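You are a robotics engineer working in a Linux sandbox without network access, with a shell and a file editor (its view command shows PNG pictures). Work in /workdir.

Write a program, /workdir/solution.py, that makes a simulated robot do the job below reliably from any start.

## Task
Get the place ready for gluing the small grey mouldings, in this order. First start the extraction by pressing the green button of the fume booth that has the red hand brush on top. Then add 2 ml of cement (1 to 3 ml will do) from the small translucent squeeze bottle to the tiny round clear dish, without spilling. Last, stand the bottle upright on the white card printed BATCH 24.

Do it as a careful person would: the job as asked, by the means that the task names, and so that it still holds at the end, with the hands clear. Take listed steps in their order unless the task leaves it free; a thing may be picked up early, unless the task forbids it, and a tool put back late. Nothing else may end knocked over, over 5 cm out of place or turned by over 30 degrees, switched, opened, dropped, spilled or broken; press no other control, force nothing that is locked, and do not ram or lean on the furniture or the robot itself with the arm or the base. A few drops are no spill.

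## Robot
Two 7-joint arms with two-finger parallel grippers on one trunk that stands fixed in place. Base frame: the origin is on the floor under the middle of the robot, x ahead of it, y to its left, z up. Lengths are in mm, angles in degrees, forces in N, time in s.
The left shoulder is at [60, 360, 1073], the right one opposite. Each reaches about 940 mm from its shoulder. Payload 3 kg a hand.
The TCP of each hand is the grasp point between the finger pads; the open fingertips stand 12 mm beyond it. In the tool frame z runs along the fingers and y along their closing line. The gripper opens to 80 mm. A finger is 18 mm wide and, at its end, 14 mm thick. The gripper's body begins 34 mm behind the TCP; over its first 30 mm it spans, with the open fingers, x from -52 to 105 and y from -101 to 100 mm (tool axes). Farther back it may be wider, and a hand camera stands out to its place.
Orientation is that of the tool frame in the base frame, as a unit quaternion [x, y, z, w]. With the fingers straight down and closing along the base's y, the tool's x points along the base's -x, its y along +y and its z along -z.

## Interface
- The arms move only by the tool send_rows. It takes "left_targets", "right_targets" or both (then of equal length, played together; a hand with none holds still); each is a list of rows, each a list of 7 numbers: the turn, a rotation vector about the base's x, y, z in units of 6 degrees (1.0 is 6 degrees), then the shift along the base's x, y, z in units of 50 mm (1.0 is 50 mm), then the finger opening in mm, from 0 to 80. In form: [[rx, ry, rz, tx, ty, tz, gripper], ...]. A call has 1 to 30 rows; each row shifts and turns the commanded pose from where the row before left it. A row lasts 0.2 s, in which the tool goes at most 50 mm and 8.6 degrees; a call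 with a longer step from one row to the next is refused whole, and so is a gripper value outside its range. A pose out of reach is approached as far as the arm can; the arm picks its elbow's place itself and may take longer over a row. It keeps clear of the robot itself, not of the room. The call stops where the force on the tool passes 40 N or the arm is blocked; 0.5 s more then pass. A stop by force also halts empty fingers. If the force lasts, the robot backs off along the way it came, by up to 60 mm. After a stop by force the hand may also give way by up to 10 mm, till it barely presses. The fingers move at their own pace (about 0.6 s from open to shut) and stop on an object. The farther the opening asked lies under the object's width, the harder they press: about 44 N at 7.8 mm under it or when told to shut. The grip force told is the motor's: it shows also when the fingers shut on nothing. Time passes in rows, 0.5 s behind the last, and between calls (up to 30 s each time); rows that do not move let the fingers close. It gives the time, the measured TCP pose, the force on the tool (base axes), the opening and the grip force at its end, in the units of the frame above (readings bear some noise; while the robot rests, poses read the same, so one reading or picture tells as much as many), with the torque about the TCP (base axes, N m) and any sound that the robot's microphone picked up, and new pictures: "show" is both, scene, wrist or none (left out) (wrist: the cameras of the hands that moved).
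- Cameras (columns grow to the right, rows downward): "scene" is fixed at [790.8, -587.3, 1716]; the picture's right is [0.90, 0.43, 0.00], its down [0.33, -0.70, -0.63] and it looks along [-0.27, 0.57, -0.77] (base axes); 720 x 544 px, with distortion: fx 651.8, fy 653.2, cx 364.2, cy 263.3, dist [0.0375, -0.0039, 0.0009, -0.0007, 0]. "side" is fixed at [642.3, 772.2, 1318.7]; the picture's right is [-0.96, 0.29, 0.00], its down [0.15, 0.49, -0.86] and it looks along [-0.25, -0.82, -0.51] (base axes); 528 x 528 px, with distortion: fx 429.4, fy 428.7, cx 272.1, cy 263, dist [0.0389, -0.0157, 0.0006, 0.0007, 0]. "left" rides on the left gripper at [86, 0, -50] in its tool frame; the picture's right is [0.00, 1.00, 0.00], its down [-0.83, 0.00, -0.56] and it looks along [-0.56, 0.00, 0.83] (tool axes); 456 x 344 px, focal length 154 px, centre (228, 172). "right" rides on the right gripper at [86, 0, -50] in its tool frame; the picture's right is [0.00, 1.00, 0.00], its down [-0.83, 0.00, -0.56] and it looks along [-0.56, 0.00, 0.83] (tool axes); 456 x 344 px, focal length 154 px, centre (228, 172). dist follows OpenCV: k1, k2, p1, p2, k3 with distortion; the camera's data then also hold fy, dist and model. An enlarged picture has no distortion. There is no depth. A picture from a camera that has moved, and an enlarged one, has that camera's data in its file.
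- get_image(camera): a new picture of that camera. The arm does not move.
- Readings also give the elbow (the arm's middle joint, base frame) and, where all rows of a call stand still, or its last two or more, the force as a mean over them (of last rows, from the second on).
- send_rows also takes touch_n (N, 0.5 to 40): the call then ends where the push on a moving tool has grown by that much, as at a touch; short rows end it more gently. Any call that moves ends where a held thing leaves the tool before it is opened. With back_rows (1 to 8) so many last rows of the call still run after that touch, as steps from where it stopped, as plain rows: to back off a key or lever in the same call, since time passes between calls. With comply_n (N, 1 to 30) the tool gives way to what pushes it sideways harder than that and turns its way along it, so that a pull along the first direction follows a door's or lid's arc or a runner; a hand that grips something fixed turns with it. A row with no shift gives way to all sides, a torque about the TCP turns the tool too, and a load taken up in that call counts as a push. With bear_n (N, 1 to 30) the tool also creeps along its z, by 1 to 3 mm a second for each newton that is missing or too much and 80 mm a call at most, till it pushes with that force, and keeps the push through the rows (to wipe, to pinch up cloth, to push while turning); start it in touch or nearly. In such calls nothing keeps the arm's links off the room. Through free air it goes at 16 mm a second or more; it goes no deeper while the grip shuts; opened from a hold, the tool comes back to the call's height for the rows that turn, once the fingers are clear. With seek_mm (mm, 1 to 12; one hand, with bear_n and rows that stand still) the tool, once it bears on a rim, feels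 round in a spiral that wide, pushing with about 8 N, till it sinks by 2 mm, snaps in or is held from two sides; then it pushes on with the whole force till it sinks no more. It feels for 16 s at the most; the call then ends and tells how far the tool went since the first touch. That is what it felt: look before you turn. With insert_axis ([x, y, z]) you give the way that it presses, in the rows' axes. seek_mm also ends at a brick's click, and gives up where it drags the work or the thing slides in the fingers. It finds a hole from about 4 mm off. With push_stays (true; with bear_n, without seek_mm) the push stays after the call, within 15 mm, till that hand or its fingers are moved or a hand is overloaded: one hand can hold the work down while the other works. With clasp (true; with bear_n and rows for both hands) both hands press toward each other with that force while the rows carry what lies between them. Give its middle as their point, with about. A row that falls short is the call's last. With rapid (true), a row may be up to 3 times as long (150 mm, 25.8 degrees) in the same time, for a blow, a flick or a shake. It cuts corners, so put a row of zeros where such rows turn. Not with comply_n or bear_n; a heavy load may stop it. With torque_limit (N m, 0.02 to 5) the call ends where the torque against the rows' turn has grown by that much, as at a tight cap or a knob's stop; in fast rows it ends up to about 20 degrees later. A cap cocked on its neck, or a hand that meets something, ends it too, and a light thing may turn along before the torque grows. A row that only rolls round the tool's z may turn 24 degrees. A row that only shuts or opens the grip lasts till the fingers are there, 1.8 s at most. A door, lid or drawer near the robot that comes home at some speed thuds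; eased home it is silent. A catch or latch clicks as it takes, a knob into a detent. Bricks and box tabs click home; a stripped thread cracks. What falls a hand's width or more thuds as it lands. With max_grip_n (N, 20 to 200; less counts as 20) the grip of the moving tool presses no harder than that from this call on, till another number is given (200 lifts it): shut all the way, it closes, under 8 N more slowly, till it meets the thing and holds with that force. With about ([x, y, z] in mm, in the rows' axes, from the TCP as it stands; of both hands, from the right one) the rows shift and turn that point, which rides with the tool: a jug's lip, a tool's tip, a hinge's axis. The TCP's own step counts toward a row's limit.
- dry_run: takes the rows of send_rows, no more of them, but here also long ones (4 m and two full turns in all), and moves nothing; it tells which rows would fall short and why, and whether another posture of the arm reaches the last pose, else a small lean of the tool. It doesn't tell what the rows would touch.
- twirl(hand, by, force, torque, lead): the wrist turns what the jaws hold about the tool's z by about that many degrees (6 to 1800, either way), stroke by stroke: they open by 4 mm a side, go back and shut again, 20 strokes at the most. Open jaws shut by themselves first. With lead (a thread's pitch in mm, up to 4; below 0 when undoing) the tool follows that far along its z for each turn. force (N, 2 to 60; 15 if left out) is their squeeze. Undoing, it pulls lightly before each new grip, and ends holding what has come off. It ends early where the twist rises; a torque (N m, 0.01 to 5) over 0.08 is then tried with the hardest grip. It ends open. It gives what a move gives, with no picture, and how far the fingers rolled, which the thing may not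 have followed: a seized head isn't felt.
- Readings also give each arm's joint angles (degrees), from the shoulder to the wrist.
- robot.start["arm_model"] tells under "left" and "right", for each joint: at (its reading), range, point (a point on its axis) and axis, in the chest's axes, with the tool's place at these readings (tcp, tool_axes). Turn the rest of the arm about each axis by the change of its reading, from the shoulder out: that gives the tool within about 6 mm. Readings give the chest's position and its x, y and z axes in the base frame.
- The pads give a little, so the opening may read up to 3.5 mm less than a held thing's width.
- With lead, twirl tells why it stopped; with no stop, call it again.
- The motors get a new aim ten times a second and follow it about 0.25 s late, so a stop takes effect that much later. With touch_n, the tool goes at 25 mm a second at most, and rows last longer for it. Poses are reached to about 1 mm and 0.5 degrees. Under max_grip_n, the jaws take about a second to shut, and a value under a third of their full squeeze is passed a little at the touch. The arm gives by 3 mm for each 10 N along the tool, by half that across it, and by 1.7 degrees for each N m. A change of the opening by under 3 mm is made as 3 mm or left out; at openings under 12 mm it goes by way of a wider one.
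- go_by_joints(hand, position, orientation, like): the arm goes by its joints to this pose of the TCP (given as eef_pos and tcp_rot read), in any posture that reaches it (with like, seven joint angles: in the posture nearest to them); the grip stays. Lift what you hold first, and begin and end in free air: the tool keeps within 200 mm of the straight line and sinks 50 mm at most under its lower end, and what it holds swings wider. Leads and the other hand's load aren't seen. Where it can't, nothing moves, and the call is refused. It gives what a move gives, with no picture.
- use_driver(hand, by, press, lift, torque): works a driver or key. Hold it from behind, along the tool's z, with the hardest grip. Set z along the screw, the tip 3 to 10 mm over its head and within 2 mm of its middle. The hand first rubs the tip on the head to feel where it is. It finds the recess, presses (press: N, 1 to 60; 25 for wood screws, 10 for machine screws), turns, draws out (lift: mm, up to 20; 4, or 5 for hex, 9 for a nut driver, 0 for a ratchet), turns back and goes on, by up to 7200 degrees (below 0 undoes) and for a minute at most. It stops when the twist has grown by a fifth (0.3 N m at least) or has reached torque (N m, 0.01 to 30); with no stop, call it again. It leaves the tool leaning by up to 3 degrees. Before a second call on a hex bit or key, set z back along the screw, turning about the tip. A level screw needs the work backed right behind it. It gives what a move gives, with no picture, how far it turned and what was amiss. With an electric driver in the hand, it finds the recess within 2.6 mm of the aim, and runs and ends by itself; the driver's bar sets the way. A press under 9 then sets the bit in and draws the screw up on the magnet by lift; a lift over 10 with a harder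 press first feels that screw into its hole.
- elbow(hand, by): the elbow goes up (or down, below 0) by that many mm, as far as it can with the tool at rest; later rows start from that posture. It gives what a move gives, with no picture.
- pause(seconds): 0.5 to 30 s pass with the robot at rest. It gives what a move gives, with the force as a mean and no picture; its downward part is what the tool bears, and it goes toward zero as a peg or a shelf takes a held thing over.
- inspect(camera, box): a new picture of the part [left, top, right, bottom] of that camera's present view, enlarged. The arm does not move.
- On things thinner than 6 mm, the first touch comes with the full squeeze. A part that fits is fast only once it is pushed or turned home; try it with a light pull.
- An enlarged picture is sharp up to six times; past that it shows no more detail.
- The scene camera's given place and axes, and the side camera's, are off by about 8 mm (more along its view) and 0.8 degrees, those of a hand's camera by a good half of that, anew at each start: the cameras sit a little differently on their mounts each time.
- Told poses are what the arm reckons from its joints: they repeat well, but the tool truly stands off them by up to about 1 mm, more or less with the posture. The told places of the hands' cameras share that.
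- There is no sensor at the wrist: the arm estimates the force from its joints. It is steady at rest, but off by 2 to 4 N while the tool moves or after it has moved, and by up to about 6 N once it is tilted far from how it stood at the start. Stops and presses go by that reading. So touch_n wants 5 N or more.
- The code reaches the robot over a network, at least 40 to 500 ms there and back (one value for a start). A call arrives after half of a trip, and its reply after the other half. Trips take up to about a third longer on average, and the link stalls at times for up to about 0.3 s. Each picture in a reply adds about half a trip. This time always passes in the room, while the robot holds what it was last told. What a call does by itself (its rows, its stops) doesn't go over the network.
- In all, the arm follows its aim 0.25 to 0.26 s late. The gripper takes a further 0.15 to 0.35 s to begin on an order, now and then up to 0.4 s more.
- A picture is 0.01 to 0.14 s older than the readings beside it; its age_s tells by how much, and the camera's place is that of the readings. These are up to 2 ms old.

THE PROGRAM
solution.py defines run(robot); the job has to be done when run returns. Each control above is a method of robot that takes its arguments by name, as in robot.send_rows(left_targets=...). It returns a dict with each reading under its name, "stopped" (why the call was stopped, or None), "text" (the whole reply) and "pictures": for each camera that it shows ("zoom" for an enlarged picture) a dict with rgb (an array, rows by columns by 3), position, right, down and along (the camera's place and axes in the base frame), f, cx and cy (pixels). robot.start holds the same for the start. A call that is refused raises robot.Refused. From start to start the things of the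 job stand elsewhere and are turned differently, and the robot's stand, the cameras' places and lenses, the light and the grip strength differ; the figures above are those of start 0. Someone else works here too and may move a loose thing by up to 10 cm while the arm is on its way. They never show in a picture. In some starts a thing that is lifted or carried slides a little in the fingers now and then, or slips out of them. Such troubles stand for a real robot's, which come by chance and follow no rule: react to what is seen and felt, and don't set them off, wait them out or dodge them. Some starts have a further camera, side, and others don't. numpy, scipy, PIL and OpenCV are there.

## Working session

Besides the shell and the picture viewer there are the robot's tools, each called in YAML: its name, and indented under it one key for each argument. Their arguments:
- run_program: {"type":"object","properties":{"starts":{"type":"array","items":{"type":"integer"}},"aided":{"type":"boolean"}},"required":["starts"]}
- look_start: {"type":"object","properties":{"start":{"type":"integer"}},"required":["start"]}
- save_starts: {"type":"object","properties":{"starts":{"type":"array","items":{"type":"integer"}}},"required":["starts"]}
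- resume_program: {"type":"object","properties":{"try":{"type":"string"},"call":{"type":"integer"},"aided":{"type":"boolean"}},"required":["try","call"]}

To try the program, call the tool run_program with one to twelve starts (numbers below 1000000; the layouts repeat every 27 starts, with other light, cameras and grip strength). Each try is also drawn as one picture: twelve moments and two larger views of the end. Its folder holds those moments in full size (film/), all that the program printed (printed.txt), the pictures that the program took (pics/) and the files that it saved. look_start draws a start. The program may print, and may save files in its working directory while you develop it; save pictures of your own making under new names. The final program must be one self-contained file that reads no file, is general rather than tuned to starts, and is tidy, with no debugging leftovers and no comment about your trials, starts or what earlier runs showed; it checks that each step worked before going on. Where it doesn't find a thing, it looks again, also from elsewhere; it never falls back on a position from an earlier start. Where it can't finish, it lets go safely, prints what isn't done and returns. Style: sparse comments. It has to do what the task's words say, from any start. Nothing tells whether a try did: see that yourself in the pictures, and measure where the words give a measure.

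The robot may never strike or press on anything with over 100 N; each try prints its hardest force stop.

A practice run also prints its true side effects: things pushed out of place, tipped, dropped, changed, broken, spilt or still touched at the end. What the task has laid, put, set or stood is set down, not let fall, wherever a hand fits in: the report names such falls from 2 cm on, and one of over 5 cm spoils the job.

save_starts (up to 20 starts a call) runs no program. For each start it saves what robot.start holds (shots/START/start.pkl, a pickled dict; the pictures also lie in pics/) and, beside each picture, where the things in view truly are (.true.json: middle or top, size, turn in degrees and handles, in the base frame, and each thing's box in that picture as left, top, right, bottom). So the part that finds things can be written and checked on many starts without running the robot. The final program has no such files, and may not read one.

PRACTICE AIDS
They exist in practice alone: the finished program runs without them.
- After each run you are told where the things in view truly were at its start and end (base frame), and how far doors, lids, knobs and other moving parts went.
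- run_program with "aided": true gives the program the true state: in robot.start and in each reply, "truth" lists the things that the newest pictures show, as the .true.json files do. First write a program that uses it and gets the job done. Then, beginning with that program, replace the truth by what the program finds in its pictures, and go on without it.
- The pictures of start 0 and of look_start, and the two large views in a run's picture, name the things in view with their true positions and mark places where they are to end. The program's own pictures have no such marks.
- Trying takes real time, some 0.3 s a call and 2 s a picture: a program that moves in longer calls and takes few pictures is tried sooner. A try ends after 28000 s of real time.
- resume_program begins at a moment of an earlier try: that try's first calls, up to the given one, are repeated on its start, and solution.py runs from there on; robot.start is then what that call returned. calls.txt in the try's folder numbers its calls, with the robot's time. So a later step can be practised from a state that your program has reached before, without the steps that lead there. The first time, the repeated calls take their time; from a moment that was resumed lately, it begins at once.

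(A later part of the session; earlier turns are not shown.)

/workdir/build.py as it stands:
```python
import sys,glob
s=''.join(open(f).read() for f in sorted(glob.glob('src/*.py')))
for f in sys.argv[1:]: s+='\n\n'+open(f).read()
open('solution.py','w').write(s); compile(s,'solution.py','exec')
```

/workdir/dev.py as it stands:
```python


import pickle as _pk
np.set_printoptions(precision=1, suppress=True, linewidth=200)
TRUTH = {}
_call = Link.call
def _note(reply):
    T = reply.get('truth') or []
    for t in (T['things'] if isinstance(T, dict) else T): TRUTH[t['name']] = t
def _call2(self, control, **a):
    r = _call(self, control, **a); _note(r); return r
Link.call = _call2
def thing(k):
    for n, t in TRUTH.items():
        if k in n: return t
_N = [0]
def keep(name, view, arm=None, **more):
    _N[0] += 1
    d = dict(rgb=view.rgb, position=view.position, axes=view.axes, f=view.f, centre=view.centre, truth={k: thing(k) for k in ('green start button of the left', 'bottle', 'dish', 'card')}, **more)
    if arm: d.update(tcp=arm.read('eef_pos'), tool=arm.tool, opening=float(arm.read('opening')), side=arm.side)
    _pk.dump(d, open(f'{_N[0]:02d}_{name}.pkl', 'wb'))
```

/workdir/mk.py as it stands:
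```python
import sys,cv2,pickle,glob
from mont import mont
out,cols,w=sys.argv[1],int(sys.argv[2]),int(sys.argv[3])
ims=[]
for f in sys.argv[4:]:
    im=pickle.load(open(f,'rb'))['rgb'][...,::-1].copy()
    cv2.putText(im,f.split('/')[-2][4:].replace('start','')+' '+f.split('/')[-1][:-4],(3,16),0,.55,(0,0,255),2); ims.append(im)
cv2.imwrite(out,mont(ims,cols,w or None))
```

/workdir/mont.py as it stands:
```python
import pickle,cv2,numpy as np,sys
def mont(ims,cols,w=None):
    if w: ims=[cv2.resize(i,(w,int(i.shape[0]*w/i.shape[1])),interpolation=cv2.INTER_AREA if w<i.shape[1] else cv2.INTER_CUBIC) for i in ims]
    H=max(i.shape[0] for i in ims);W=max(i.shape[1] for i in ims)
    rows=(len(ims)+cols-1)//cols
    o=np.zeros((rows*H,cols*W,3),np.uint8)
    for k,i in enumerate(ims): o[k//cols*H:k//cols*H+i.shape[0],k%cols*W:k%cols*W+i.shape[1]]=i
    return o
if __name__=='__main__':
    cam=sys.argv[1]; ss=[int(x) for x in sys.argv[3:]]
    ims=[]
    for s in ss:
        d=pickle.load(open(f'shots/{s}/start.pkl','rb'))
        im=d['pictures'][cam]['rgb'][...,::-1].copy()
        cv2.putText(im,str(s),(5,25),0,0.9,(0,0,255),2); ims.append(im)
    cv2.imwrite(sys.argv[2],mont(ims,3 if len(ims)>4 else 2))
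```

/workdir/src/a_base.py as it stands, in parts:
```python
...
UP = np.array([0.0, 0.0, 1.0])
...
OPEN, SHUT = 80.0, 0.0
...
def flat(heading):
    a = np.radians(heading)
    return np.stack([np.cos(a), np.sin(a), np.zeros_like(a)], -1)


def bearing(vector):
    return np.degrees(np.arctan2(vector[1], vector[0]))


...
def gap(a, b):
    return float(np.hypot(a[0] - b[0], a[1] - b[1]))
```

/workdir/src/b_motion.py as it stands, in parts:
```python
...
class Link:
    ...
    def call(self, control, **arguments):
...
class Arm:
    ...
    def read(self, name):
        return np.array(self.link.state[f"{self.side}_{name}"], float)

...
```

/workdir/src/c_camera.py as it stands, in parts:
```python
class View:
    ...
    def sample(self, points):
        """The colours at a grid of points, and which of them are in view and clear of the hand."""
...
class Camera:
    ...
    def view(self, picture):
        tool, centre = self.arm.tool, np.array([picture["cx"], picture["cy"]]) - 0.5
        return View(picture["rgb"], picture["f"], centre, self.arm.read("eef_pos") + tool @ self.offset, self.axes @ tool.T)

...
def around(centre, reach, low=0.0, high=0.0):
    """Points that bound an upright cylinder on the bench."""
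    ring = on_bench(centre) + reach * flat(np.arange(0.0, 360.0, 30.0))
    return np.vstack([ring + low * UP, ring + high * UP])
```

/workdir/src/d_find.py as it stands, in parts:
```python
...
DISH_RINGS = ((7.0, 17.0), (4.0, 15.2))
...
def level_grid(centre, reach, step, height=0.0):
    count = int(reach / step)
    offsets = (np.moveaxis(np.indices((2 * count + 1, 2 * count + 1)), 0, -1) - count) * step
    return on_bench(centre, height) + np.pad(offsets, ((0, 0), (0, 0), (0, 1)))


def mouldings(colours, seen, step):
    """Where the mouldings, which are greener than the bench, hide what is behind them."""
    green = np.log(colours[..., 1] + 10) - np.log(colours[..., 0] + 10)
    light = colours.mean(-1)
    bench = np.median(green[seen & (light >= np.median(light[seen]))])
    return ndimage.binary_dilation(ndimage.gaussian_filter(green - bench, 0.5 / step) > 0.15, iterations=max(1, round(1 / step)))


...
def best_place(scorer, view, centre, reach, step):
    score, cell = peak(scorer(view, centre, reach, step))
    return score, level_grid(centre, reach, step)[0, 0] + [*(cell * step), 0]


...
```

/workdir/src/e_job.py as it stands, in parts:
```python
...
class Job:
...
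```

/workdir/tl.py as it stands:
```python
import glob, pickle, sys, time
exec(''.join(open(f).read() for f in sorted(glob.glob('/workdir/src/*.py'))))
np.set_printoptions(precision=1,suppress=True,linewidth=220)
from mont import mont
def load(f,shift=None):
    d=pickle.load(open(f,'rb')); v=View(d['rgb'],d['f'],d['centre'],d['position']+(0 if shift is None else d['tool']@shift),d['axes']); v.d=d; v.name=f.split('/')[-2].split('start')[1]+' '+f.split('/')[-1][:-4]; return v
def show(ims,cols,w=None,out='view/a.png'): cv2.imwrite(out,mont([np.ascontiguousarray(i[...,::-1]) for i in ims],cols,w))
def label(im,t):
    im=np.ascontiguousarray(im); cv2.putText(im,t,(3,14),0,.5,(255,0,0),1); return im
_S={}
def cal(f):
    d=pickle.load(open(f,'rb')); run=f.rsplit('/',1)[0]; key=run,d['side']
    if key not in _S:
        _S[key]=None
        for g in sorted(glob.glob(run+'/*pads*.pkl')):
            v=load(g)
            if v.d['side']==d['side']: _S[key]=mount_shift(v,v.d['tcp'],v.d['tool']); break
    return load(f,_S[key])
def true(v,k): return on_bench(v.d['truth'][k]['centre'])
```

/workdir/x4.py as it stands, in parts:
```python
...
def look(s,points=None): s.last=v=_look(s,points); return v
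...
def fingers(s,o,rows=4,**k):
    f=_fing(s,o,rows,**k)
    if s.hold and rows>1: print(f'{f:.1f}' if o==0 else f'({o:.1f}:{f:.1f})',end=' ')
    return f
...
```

View /workdir/view/a.png

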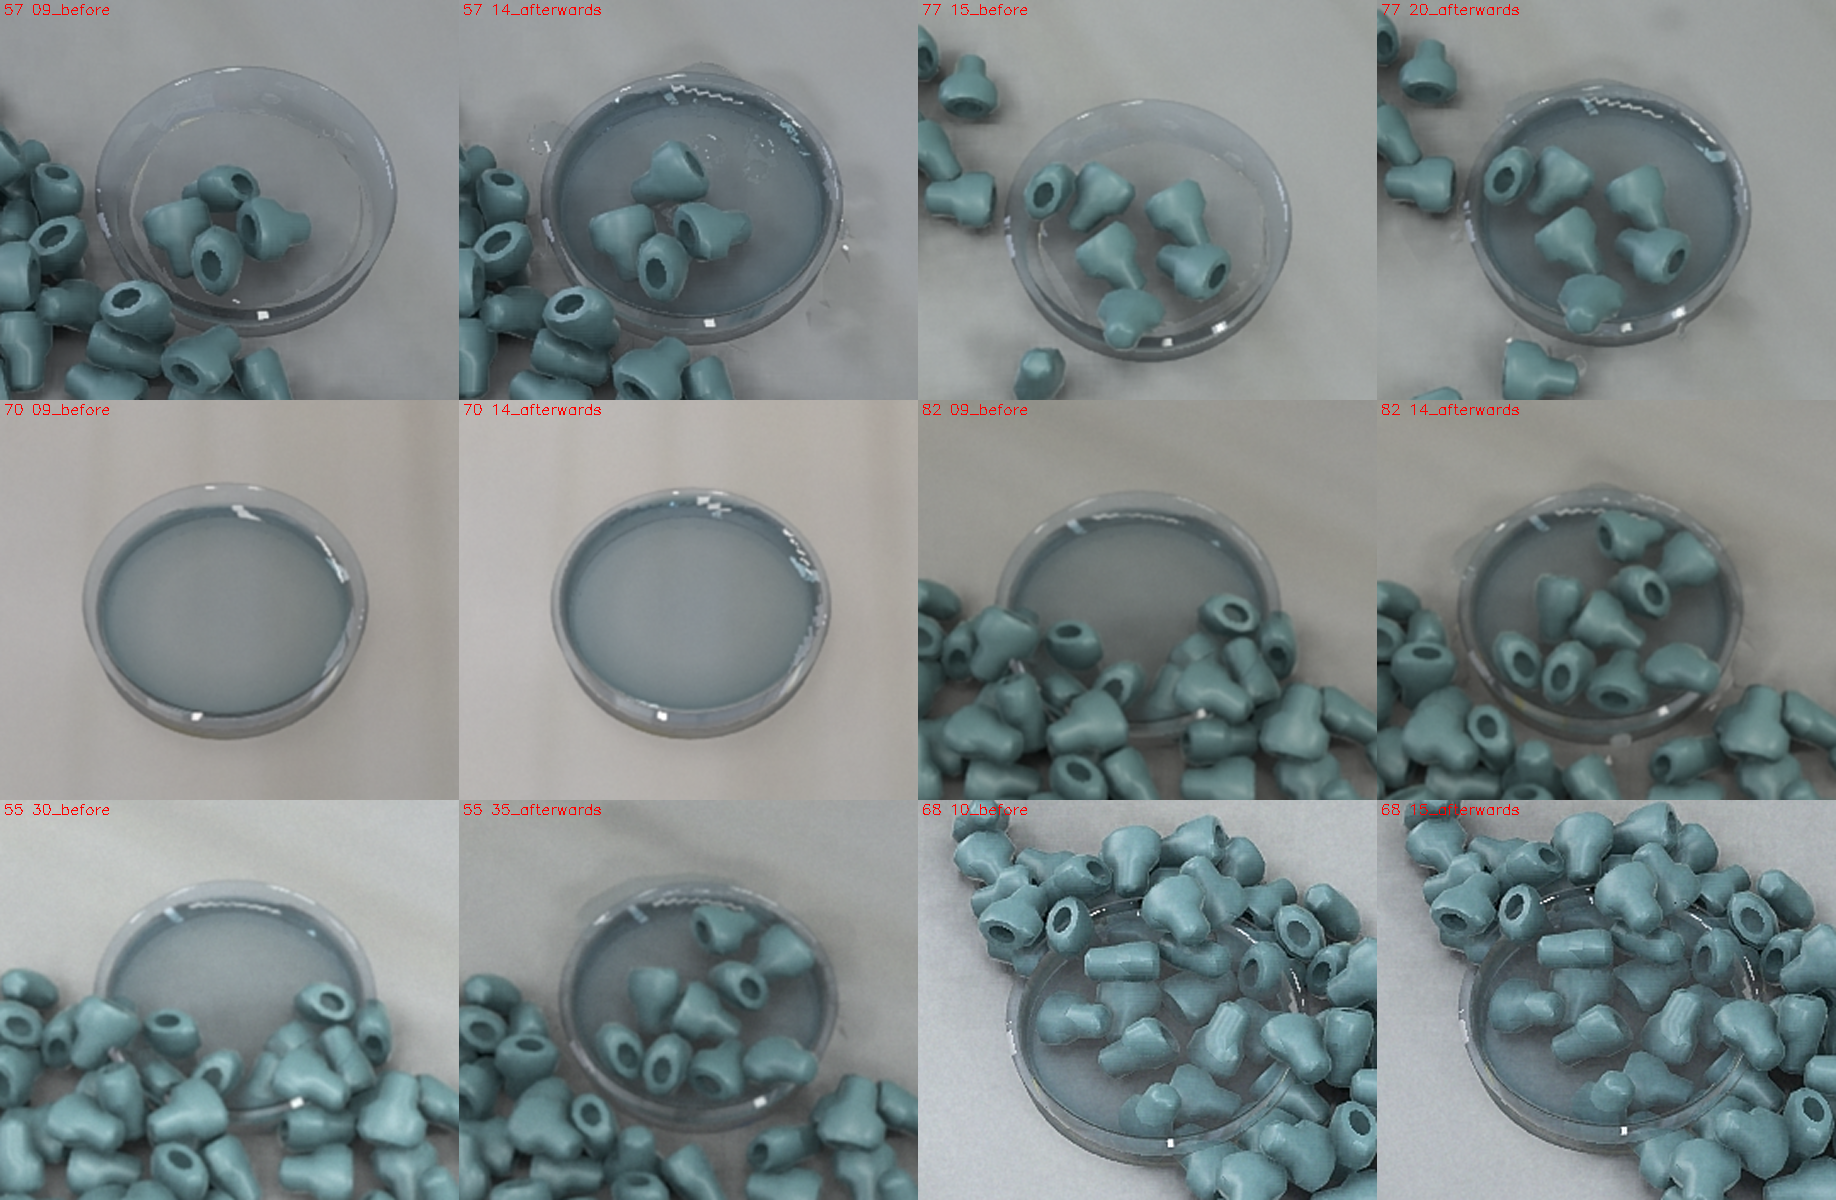

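```bash
cd /workdir && python - <<'E'
from tl import *
v=load('runs/021_start57/14_afterwards.pkl'); print(v.d['truth']['dish'])
E
cat > x5.py <<'E'

def squeeze5(s):
    a=s.arm; z=lambda n:keep(n,a.camera.look(around(s.places['dish'],27,high=22)),a,place=s.places['dish'])
    z('film'); s.link.call('pause',seconds=1.5); z('film')
    for _ in range(2):
        e=a.fingers(s.eased,5); z('film'); a.fingers(SHUT,1); z('film')
        for k in range(3): s.link.call('pause',seconds=0.5); z('film')
        s.link.call('pause',seconds=2.); z('film'); print(e,a.read('grip_force'))
    s.given=2
Job.squeeze=squeeze5
Job.stand_bottle=lambda s:None
E
python build.py dev.py x4.py x5.py
```

```text
{'name': 'clear cement dish', 'centre': [746.0, 388.0, 753.0], 'size': [34.0, 34.0, 7.0], 'yaw': -38.0, 'tilt': 0, 'foot_top_z': [750.0, 757.0]}
```

run_program:
  starts: [57,82]
  aided: true

```text
start 57: the program ran to its end; ended at 116 s after 77 calls; force stops 0; side effects: harm booked: pinch n (glue bottle, law squeeze: 0.0 to 19.8); glue bottle is still touched; picture: runs/022_start57/film.png
truly, at the start (base frame, mm): green start button of the left fume booth middle [894.0, -213.0, 898.0], slid to -0.0 (shut 0.0, open 4.0); squeeze bottle of plastic cement middle [632.0, 341.0, 791.0], turned -170.0 degrees; clear cement dish middle [745.0, 388.0, 753.0], turned -38.0 degrees; batch card middle [408.0, 274.0, 751.0], turned 162.0 degrees; red stop button of the left fume booth middle [894.0, -219.0, 985.0], slid to -0.0 (shut 0.0, open 4.0); black-headed moulding middle [704.0, -55.0, 754.0], turned 80.0 degrees; black-headed moulding middle [692.0, -37.0, 754.0], turned -130.0 degrees; black-headed moulding middle [678.0, -21.0, 754.0], turned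 170.0 degrees; black-headed moulding middle [663.0, -12.0, 754.0], turned 110.0 degrees; black-headed moulding middle [727.0, -48.0, 754.0], turned -80.0 degrees; black-headed moulding middle [649.0, -5.0, 754.0], turned -160.0 degrees; cone peg middle [636.0, 204.0, 752.0], turned 150.0 degrees; big blue parts bin middle [689.0, -307.0, 790.0], turned -95.0 degrees; black-headed moulding middle [738.0, -37.0, 754.0], turned -60.0 degrees; black-headed moulding middle [655.0, 17.0, 754.0], turned 150.0 degrees; black-headed moulding middle [756.0, -32.0, 754.0], turned 30.0 degrees
truly, at the end (base frame, mm): green start button of the left fume booth middle [894.0, -213.0, 898.0], slid to -0.0 (shut 0.0, open 4.0); squeeze bottle of plastic cement middle [711.0, 312.0, 811.0], turned -60.0 degrees; clear cement dish middle [746.0, 388.0, 753.0], turned -38.0 degrees; batch card middle [408.0, 274.0, 751.0], turned 162.0 degrees; plain-headed moulding middle [700.0, 277.0, 754.0], turned -65.0 degrees; cone peg middle [670.0, 221.0, 752.0], turned 10.0 degrees; cone peg middle [636.0, 204.0, 752.0], turned 150.0 degrees; plate moulding middle [844.0, 317.0, 752.0], turned -30.0 degrees; plate moulding middle [845.0, 299.0, 752.0], turned 80.0 degrees; plain-headed moulding middle [850.0, 281.0, 754.0], turned 110.0 degrees; cone peg middle [644.0, 187.0, 752.0], turned -30.0 degrees; plain-headed moulding middle [861.0, 351.0, 754.0], turned 30.0 degrees; crumpled tape scrap middle [807.0, 185.0, 753.0], turned -125.0 degrees; black-headed moulding middle [880.0, 356.0, 754.0], turned -170.0 degrees; blue dispensing needle middle [798.0, 168.0, 753.0], turned -148.0 degrees; plate moulding middle [869.0, 219.0, 752.0], turned 10.0 degrees
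truly, parts that move: green start button of the left fume booth slides from 0 (shut) to 4 (open) mm: -0 at the start, -0 to 3.8 on the way, -0 at the end; red stop button of the left fume booth slides from 0 (shut) to 4 (open) mm: -0 at the start, -0 to -0 on the way, -0 at the end; fan speed knob of the left fume booth turns from 0 (shut) to 120 (open) degrees: 0 at the start, 0 to 0 on the way, 0 at the end; thumb key of the lighter slides from 0 (shut) to 5 (open) mm: -0 at the start, -0 to -0 on the way, -0 at the end
survey| 39 b 0.56 e0.7 | 44 c 0.78 e1.6 | 50 d 0.55 e0.4 | 57 b 0.38 e0.8 | h1.1| 20.8 (38.5:13.9) 19.9 h0.9| 84 d 0.34 e0.4 | h0.6| (38.5:13.4) 13.4 20.1
(38.5:13.8) 13.8 19.4
Done: the extraction is on, about 2.0 ml were added, and the bottle stands on the card.

start 82: the program ran to its end; ended at 159 s after 80 calls; force stops 0; side effects: harm booked: pinch n (glue bottle, law squeeze: 0.0 to 18.1); glue bottle is still touched; something was spilt; picture: runs/022_start82/film.png
truly, at the start (base frame, mm): green start button of the left fume booth middle [844.0, -213.0, 898.0], slid to -0.0 (shut 0.0, open 4.0); squeeze bottle of plastic cement middle [570.0, 122.0, 791.0], turned -160.0 degrees; clear cement dish middle [685.0, 395.0, 753.0], turned 120.0 degrees; batch card middle [362.0, 191.0, 751.0], turned 153.0 degrees; plain-headed moulding middle [650.0, 277.0, 754.0], turned -65.0 degrees; cone peg middle [606.0, 220.0, 752.0], turned -70.0 degrees; cone peg middle [620.0, 221.0, 752.0], turned 10.0 degrees; sheet of paper with paint spots middle [908.0, 405.0, 1060.0], its own corners [[854.0, 456.0, 1060.0], [862.0, 346.0, 1060.0], [962.0, 353.0, 1060.0], [954.0, 463.0, 1060.0]], 100% lying open; cone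 peg middle [586.0, 204.0, 752.0], turned 150.0 degrees; cone peg middle [602.0, 201.0, 752.0], turned 160.0 degrees; cone peg middle [632.0, 208.0, 752.0], turned -120.0 degrees; cone peg middle [615.0, 195.0, 752.0], turned -10.0 degrees; cone peg middle [630.0, 192.0, 752.0], turned 110.0 degrees; cone peg middle [594.0, 187.0, 752.0], turned -30.0 degrees; cone peg middle [607.0, 181.0, 752.0], turned 25.0 degrees; cone peg middle [586.0, 173.0, 752.0], turned 70.0 degrees
truly, at the end (base frame, mm): green start button of the left fume booth middle [844.0, -213.0, 898.0], slid to -0.0 (shut 0.0, open 4.0); squeeze bottle of plastic cement middle [612.0, 353.0, 812.0], turned -73.0 degrees; clear cement dish middle [686.0, 395.0, 753.0], turned 119.0 degrees; batch card middle [362.0, 191.0, 751.0], turned 153.0 degrees; plain-headed moulding middle [650.0, 277.0, 754.0], turned -65.0 degrees; cone peg middle [606.0, 220.0, 752.0], turned -70.0 degrees; cone peg middle [620.0, 221.0, 752.0], turned 10.0 degrees; cone peg middle [632.0, 208.0, 752.0], turned -120.0 degrees; cone peg middle [586.0, 204.0, 752.0], turned 150.0 degrees; cone peg middle [602.0, 201.0, 752.0], turned 160.0 degrees; cone peg middle [615.0, 195.0, 752.0], turned -10.0 degrees; cone peg middle [630.0, 192.0, 752.0], turned 110.0 degrees; cone peg middle [594.0, 187.0, 752.0], turned -30.0 degrees; cone peg middle [607.0, 181.0, 752.0], turned 25.0 degrees; cone peg middle [586.0, 173.0, 752.0], turned 70.0 degrees; cone peg middle [609.0, 163.0, 752.0], turned -140.0 degrees
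truly, parts that move: green start button of the left fume booth slides from 0 (shut) to 4 (open) mm: -0 at the start, -0 to 3.9 on the way, -0 at the end; red stop button of the left fume booth slides from 0 (shut) to 4 (open) mm: -0 at the start, -0 to -0 on the way, -0 at the end; fan speed knob of the left fume booth turns from 0 (shut) to 120 (open) degrees: 0 at the start, 0 to 0 on the way, 0 at the end
survey| 53 b 0.60 e1.6 | 58 c 0.73 e2.2 | 65 d 0.55 e2.0 | 73 b 0.41 e1.1 | h2.1| 18.3 (38.4:18.5) 18.3 (39.4:11.6) 18.5 h2.9 p66 [-36.7   0.6  17.4]| 111 d 0.34 e1.2 | h1.2| (39.4:8.9) 8.9 18.2
(39.4:8.5) 8.5 18.2
Done: the extraction is on, about 2.0 ml were added, and the bottle stands on the card.
```

```bash
cd /workdir && python mk.py view/a.png 4 456 runs/022_start82/*_before.pkl runs/022_start82/*_film.pkl runs/022_start82/*_afterwards.pkl;  python mk.py view/b.png 4 456 runs/022_start57/*_before.pkl runs/022_start57/*_film.pkl runs/022_start57/*_afterwards.pkl
```

```text
(no output)
```

View /workdir/view/a.png

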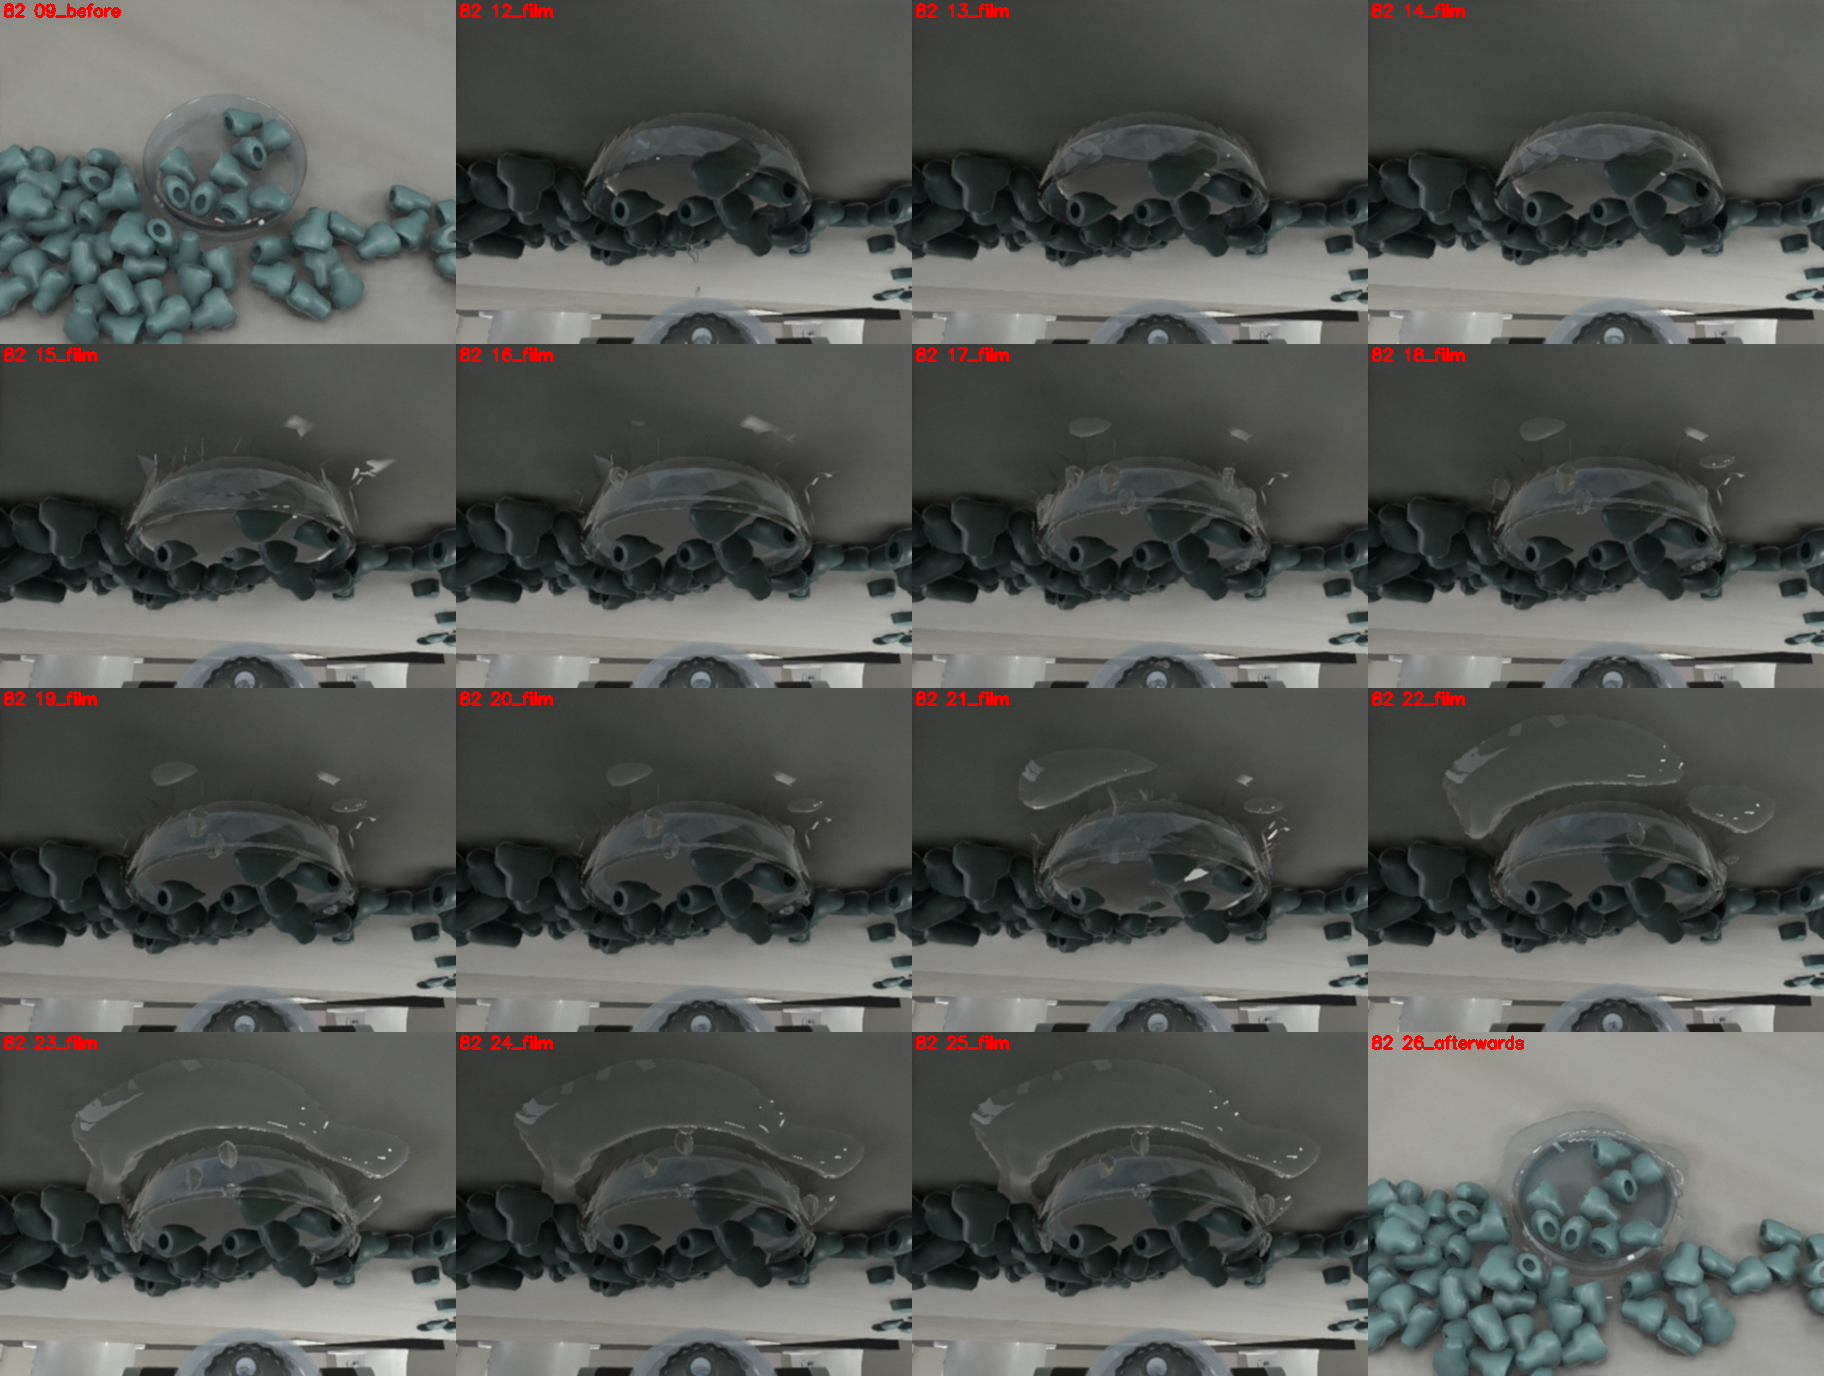

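View /workdir/view/b.png

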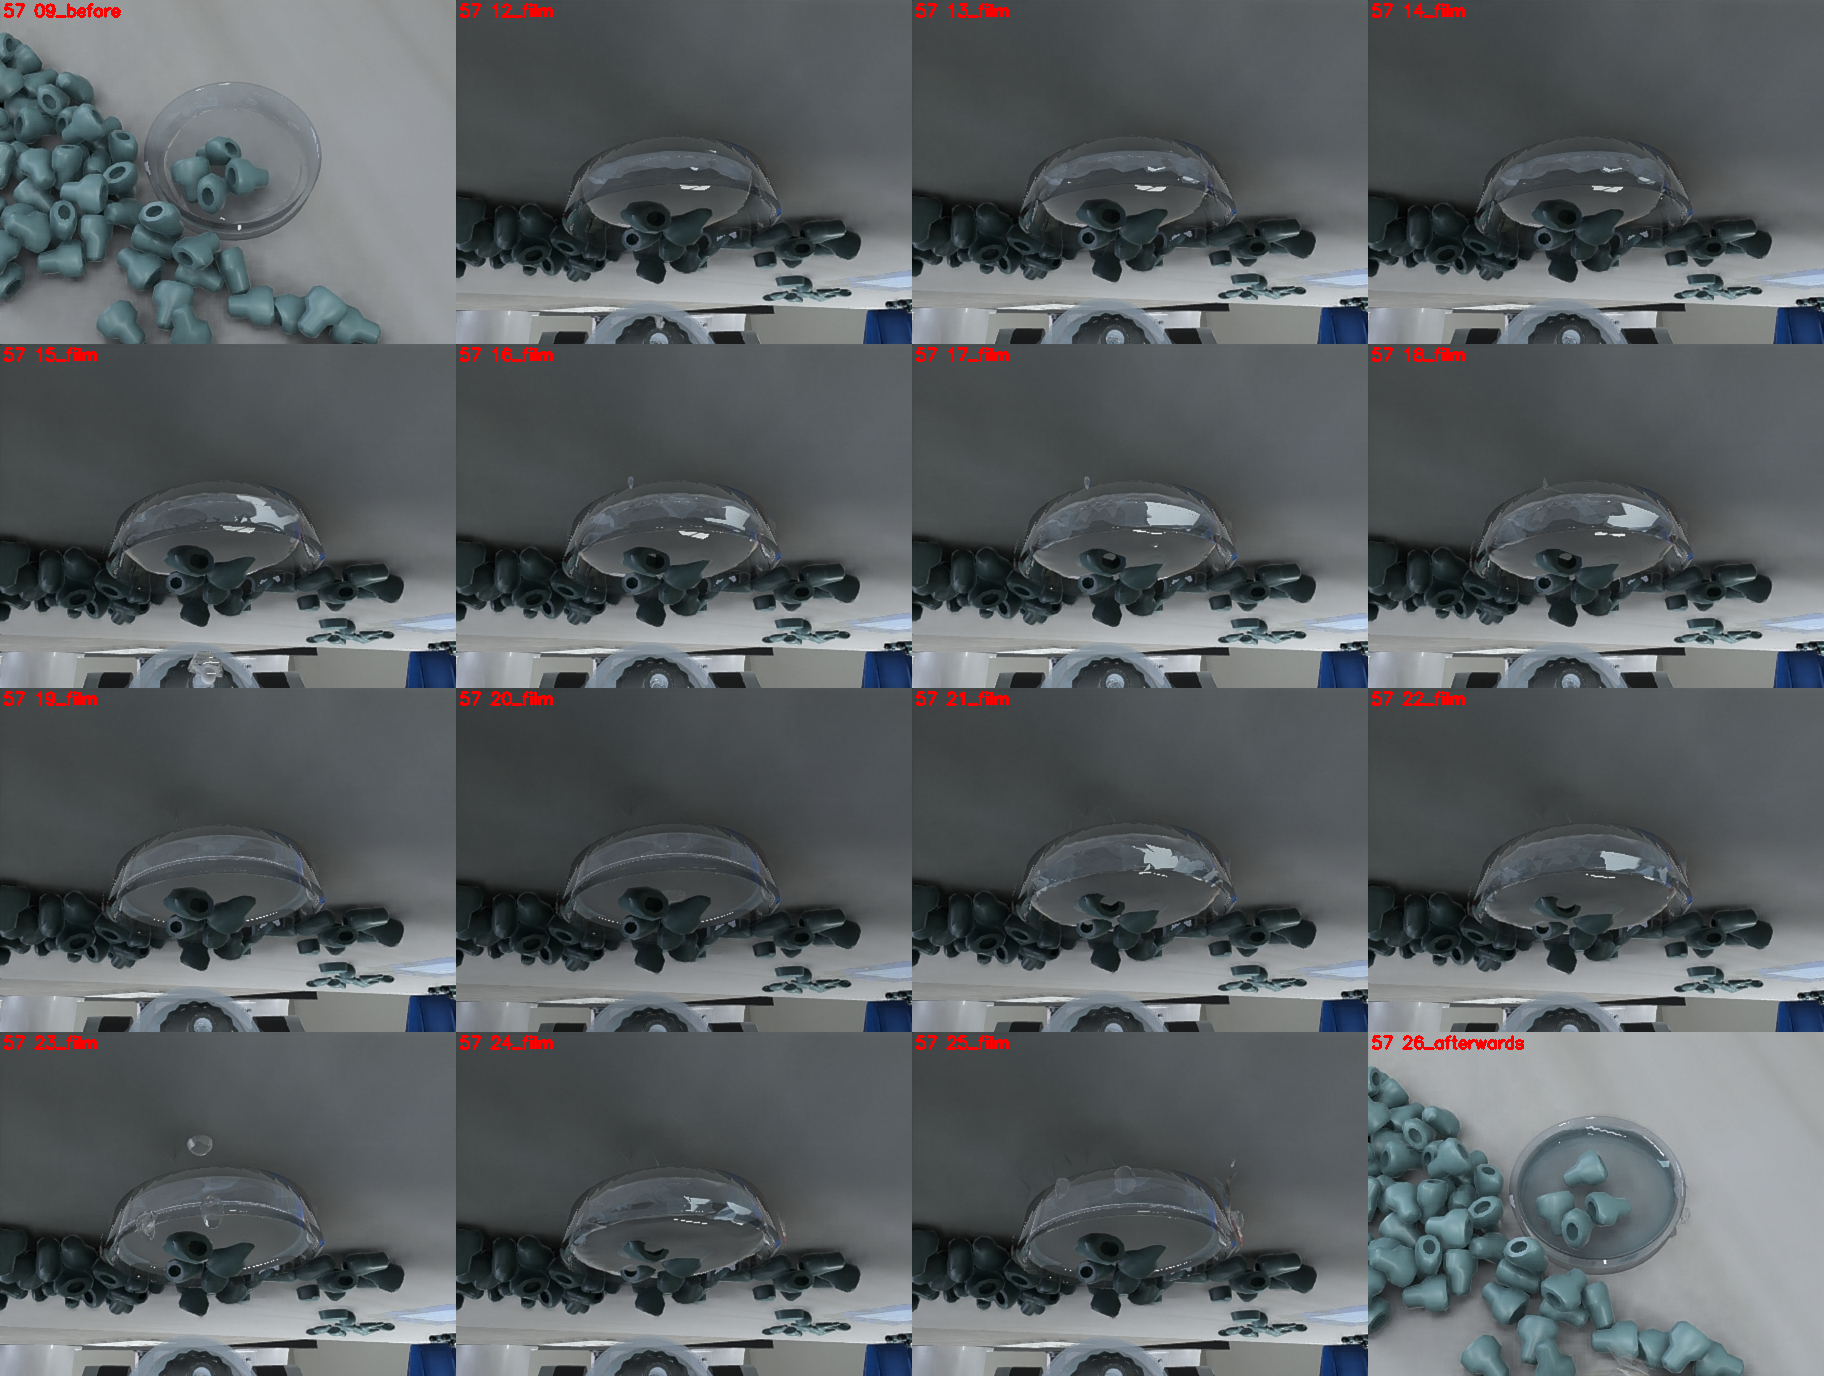

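```bash
cd /workdir
cat > t_lv7.py <<'E'
from tl import *
def wall(v,place,r=15.4):
    away=bearing(place-v.position); A=away+np.arange(-60,60.1,1.5); H=np.arange(10,-2,-.1)
    P=place+r*flat(A)[None]+H[:,None,None]*UP; v.hide_hand=False
    return v.sample(P)[0],H
ims=[]
for r in sys.argv[1:]:
    for k in ('before','afterwards'):
        v=load(sorted(glob.glob(f'runs/{r}/*_{k}.pkl'))[-1])
        s,p=best_place(partial(round_scores,DISH_RINGS[:1],in_heap=True),v,v.d['place'],22,.2)
        c,H=wall(v,p); c=c/np.median(c[:15])*150
        im=cv2.resize(np.clip((c-150)*2+170,0,255).astype(np.uint8),(225,240))
        for h in (0,4,7): im[int((10-h)*20),:12]=(255,0,0)
        ims.append(label(im,v.name[:7]+' %.2f %.1f'%(s,gap(p,v.d['place']))))
show(ims,8)
E
python t_lv7.py 020_start55 020_start61 020_start68 021_start{57,60,62,70,77,82} 022_start{57,82}
```

```text
(no output)
```

View /workdir/view/a.png

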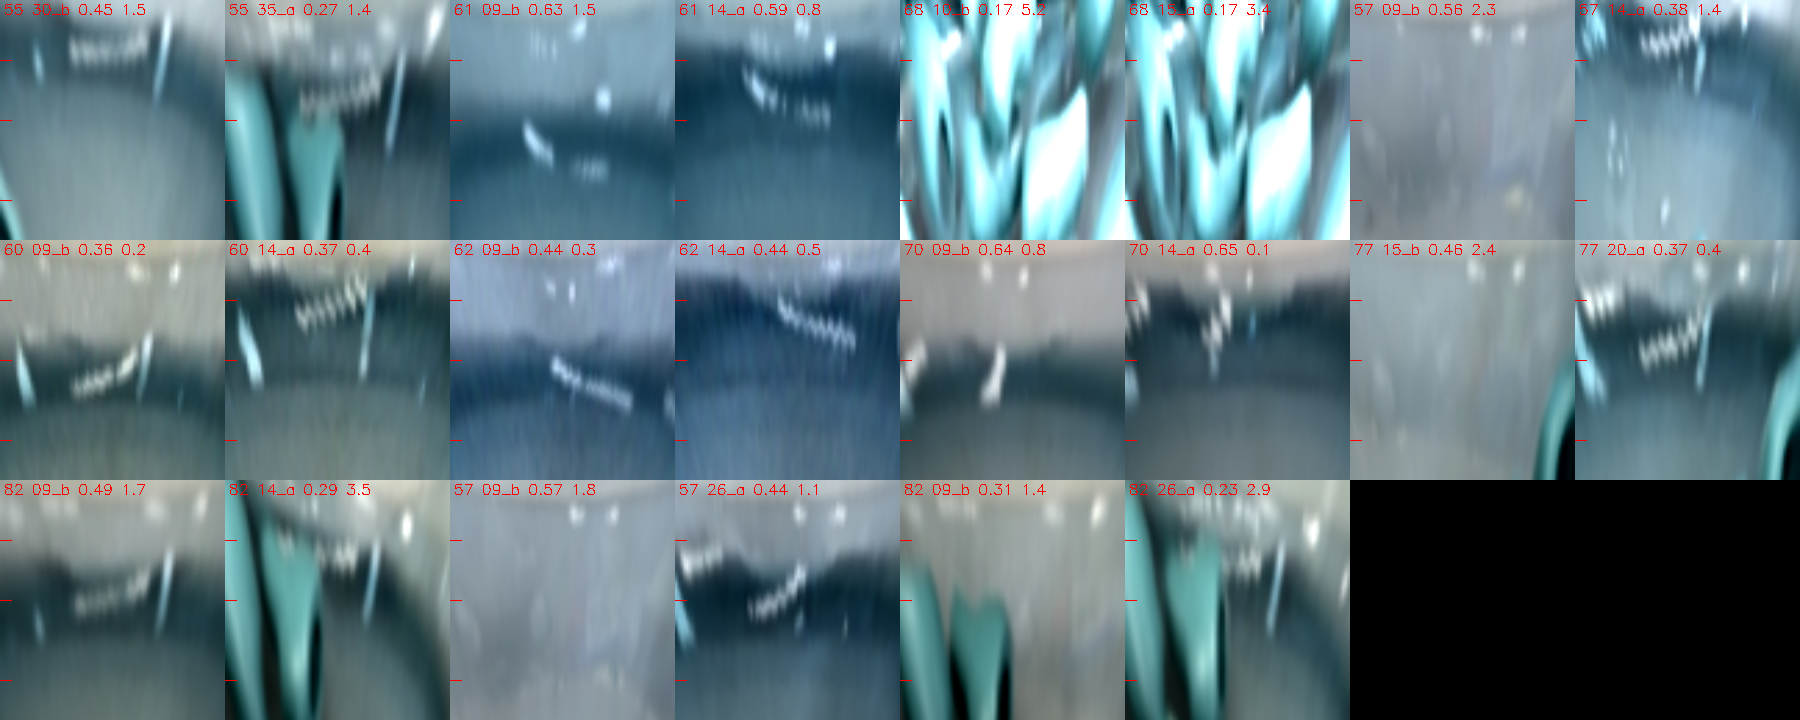

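```bash
cd /workdir && cat > t_lv8.py <<'E'
from tl import *
def dish_level(view, place):
    heights = np.arange(2.0, 10.0, 0.1)
    wall = place + 15.4 * flat(bearing(place - view.position) + np.arange(-60, 60, 1.5))
    red = np.log(view.sample(wall + heights[:, None, None] * UP)[0][..., 0] + 10)
    steps = np.median(ndimage.gaussian_filter(red, (5, 2), (1, 0)), 1) * 10
    return heights[np.argmax(steps)], steps.max()
def crowd(v,place):
    g=level_grid(place,30,.5,5); c,seen=v.sample(g)
    return mouldings(c,seen,.5)[np.linalg.norm((g-place)[...,:2],axis=-1)<15].mean()
for r in sys.argv[1:]:
    print(r,end=' ')
    for k in ('before','afterwards'):
        v=load(sorted(glob.glob(f'runs/{r}/*_{k}.pkl'))[-1])
        print('%.1f (%.2f)'%dish_level(v,v.d['place']),'crowd %.2f'%crowd(v,v.d['place']),end=' | ')
    vs=[load(f) for f in sorted(glob.glob(f'runs/{r}/*_dish.pkl'))]
    print([round(crowd(v,v.d['place']),2) for v in vs if gap(v.d['place'],true(v,'dish'))<4])
E
python t_lv8.py 020_start55 020_start61 020_start68 021_start{57,60,62,70,77,82} 022_start{57,82}
```

```text
020_start55 7.2 (0.18) crowd 0.50 | 7.8 (0.12) crowd 0.65 | [np.float64(0.42), np.float64(0.37)]
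020_start61 3.5 (0.12) crowd 0.00 | 6.4 (0.23) crowd 0.00 | [np.float64(0.0), np.float64(0.0)]
020_start68 3.2 (0.04) crowd 0.82 | 4.7 (0.09) crowd 0.83 | [np.float64(0.71), np.float64(0.55)]
021_start57 4.1 (0.01) crowd 0.34 | 7.8 (0.26) crowd 0.38 | [np.float64(0.21), np.float64(0.29)]
021_start60 4.5 (0.19) crowd 0.01 | 7.7 (0.26) crowd 0.02 | [np.float64(0.0), np.float64(0.0)]
021_start62 4.5 (0.18) crowd 0.00 | 7.1 (0.22) crowd 0.00 | [np.float64(0.0), np.float64(0.0)]
021_start70 5.4 (0.18) crowd 0.00 | 7.5 (0.24) crowd 0.02 | [np.float64(0.0), np.float64(0.0)]
021_start77 6.2 (0.06) crowd 0.48 | 6.0 (0.19) crowd 0.53 | [np.float64(0.32), np.float64(0.46)]
021_start82 4.4 (0.12) crowd 0.43 | 5.0 (0.16) crowd 0.71 | [np.float64(0.42), np.float64(0.38)]
022_start57 4.8 (0.02) crowd 0.34 | 7.2 (0.29) crowd 0.37 | [np.float64(0.21), np.float64(0.28)]
022_start82 3.0 (0.05) crowd 0.68 | 5.4 (0.12) crowd 0.71 | [np.float64(0.41), np.float64(0.63)]
```

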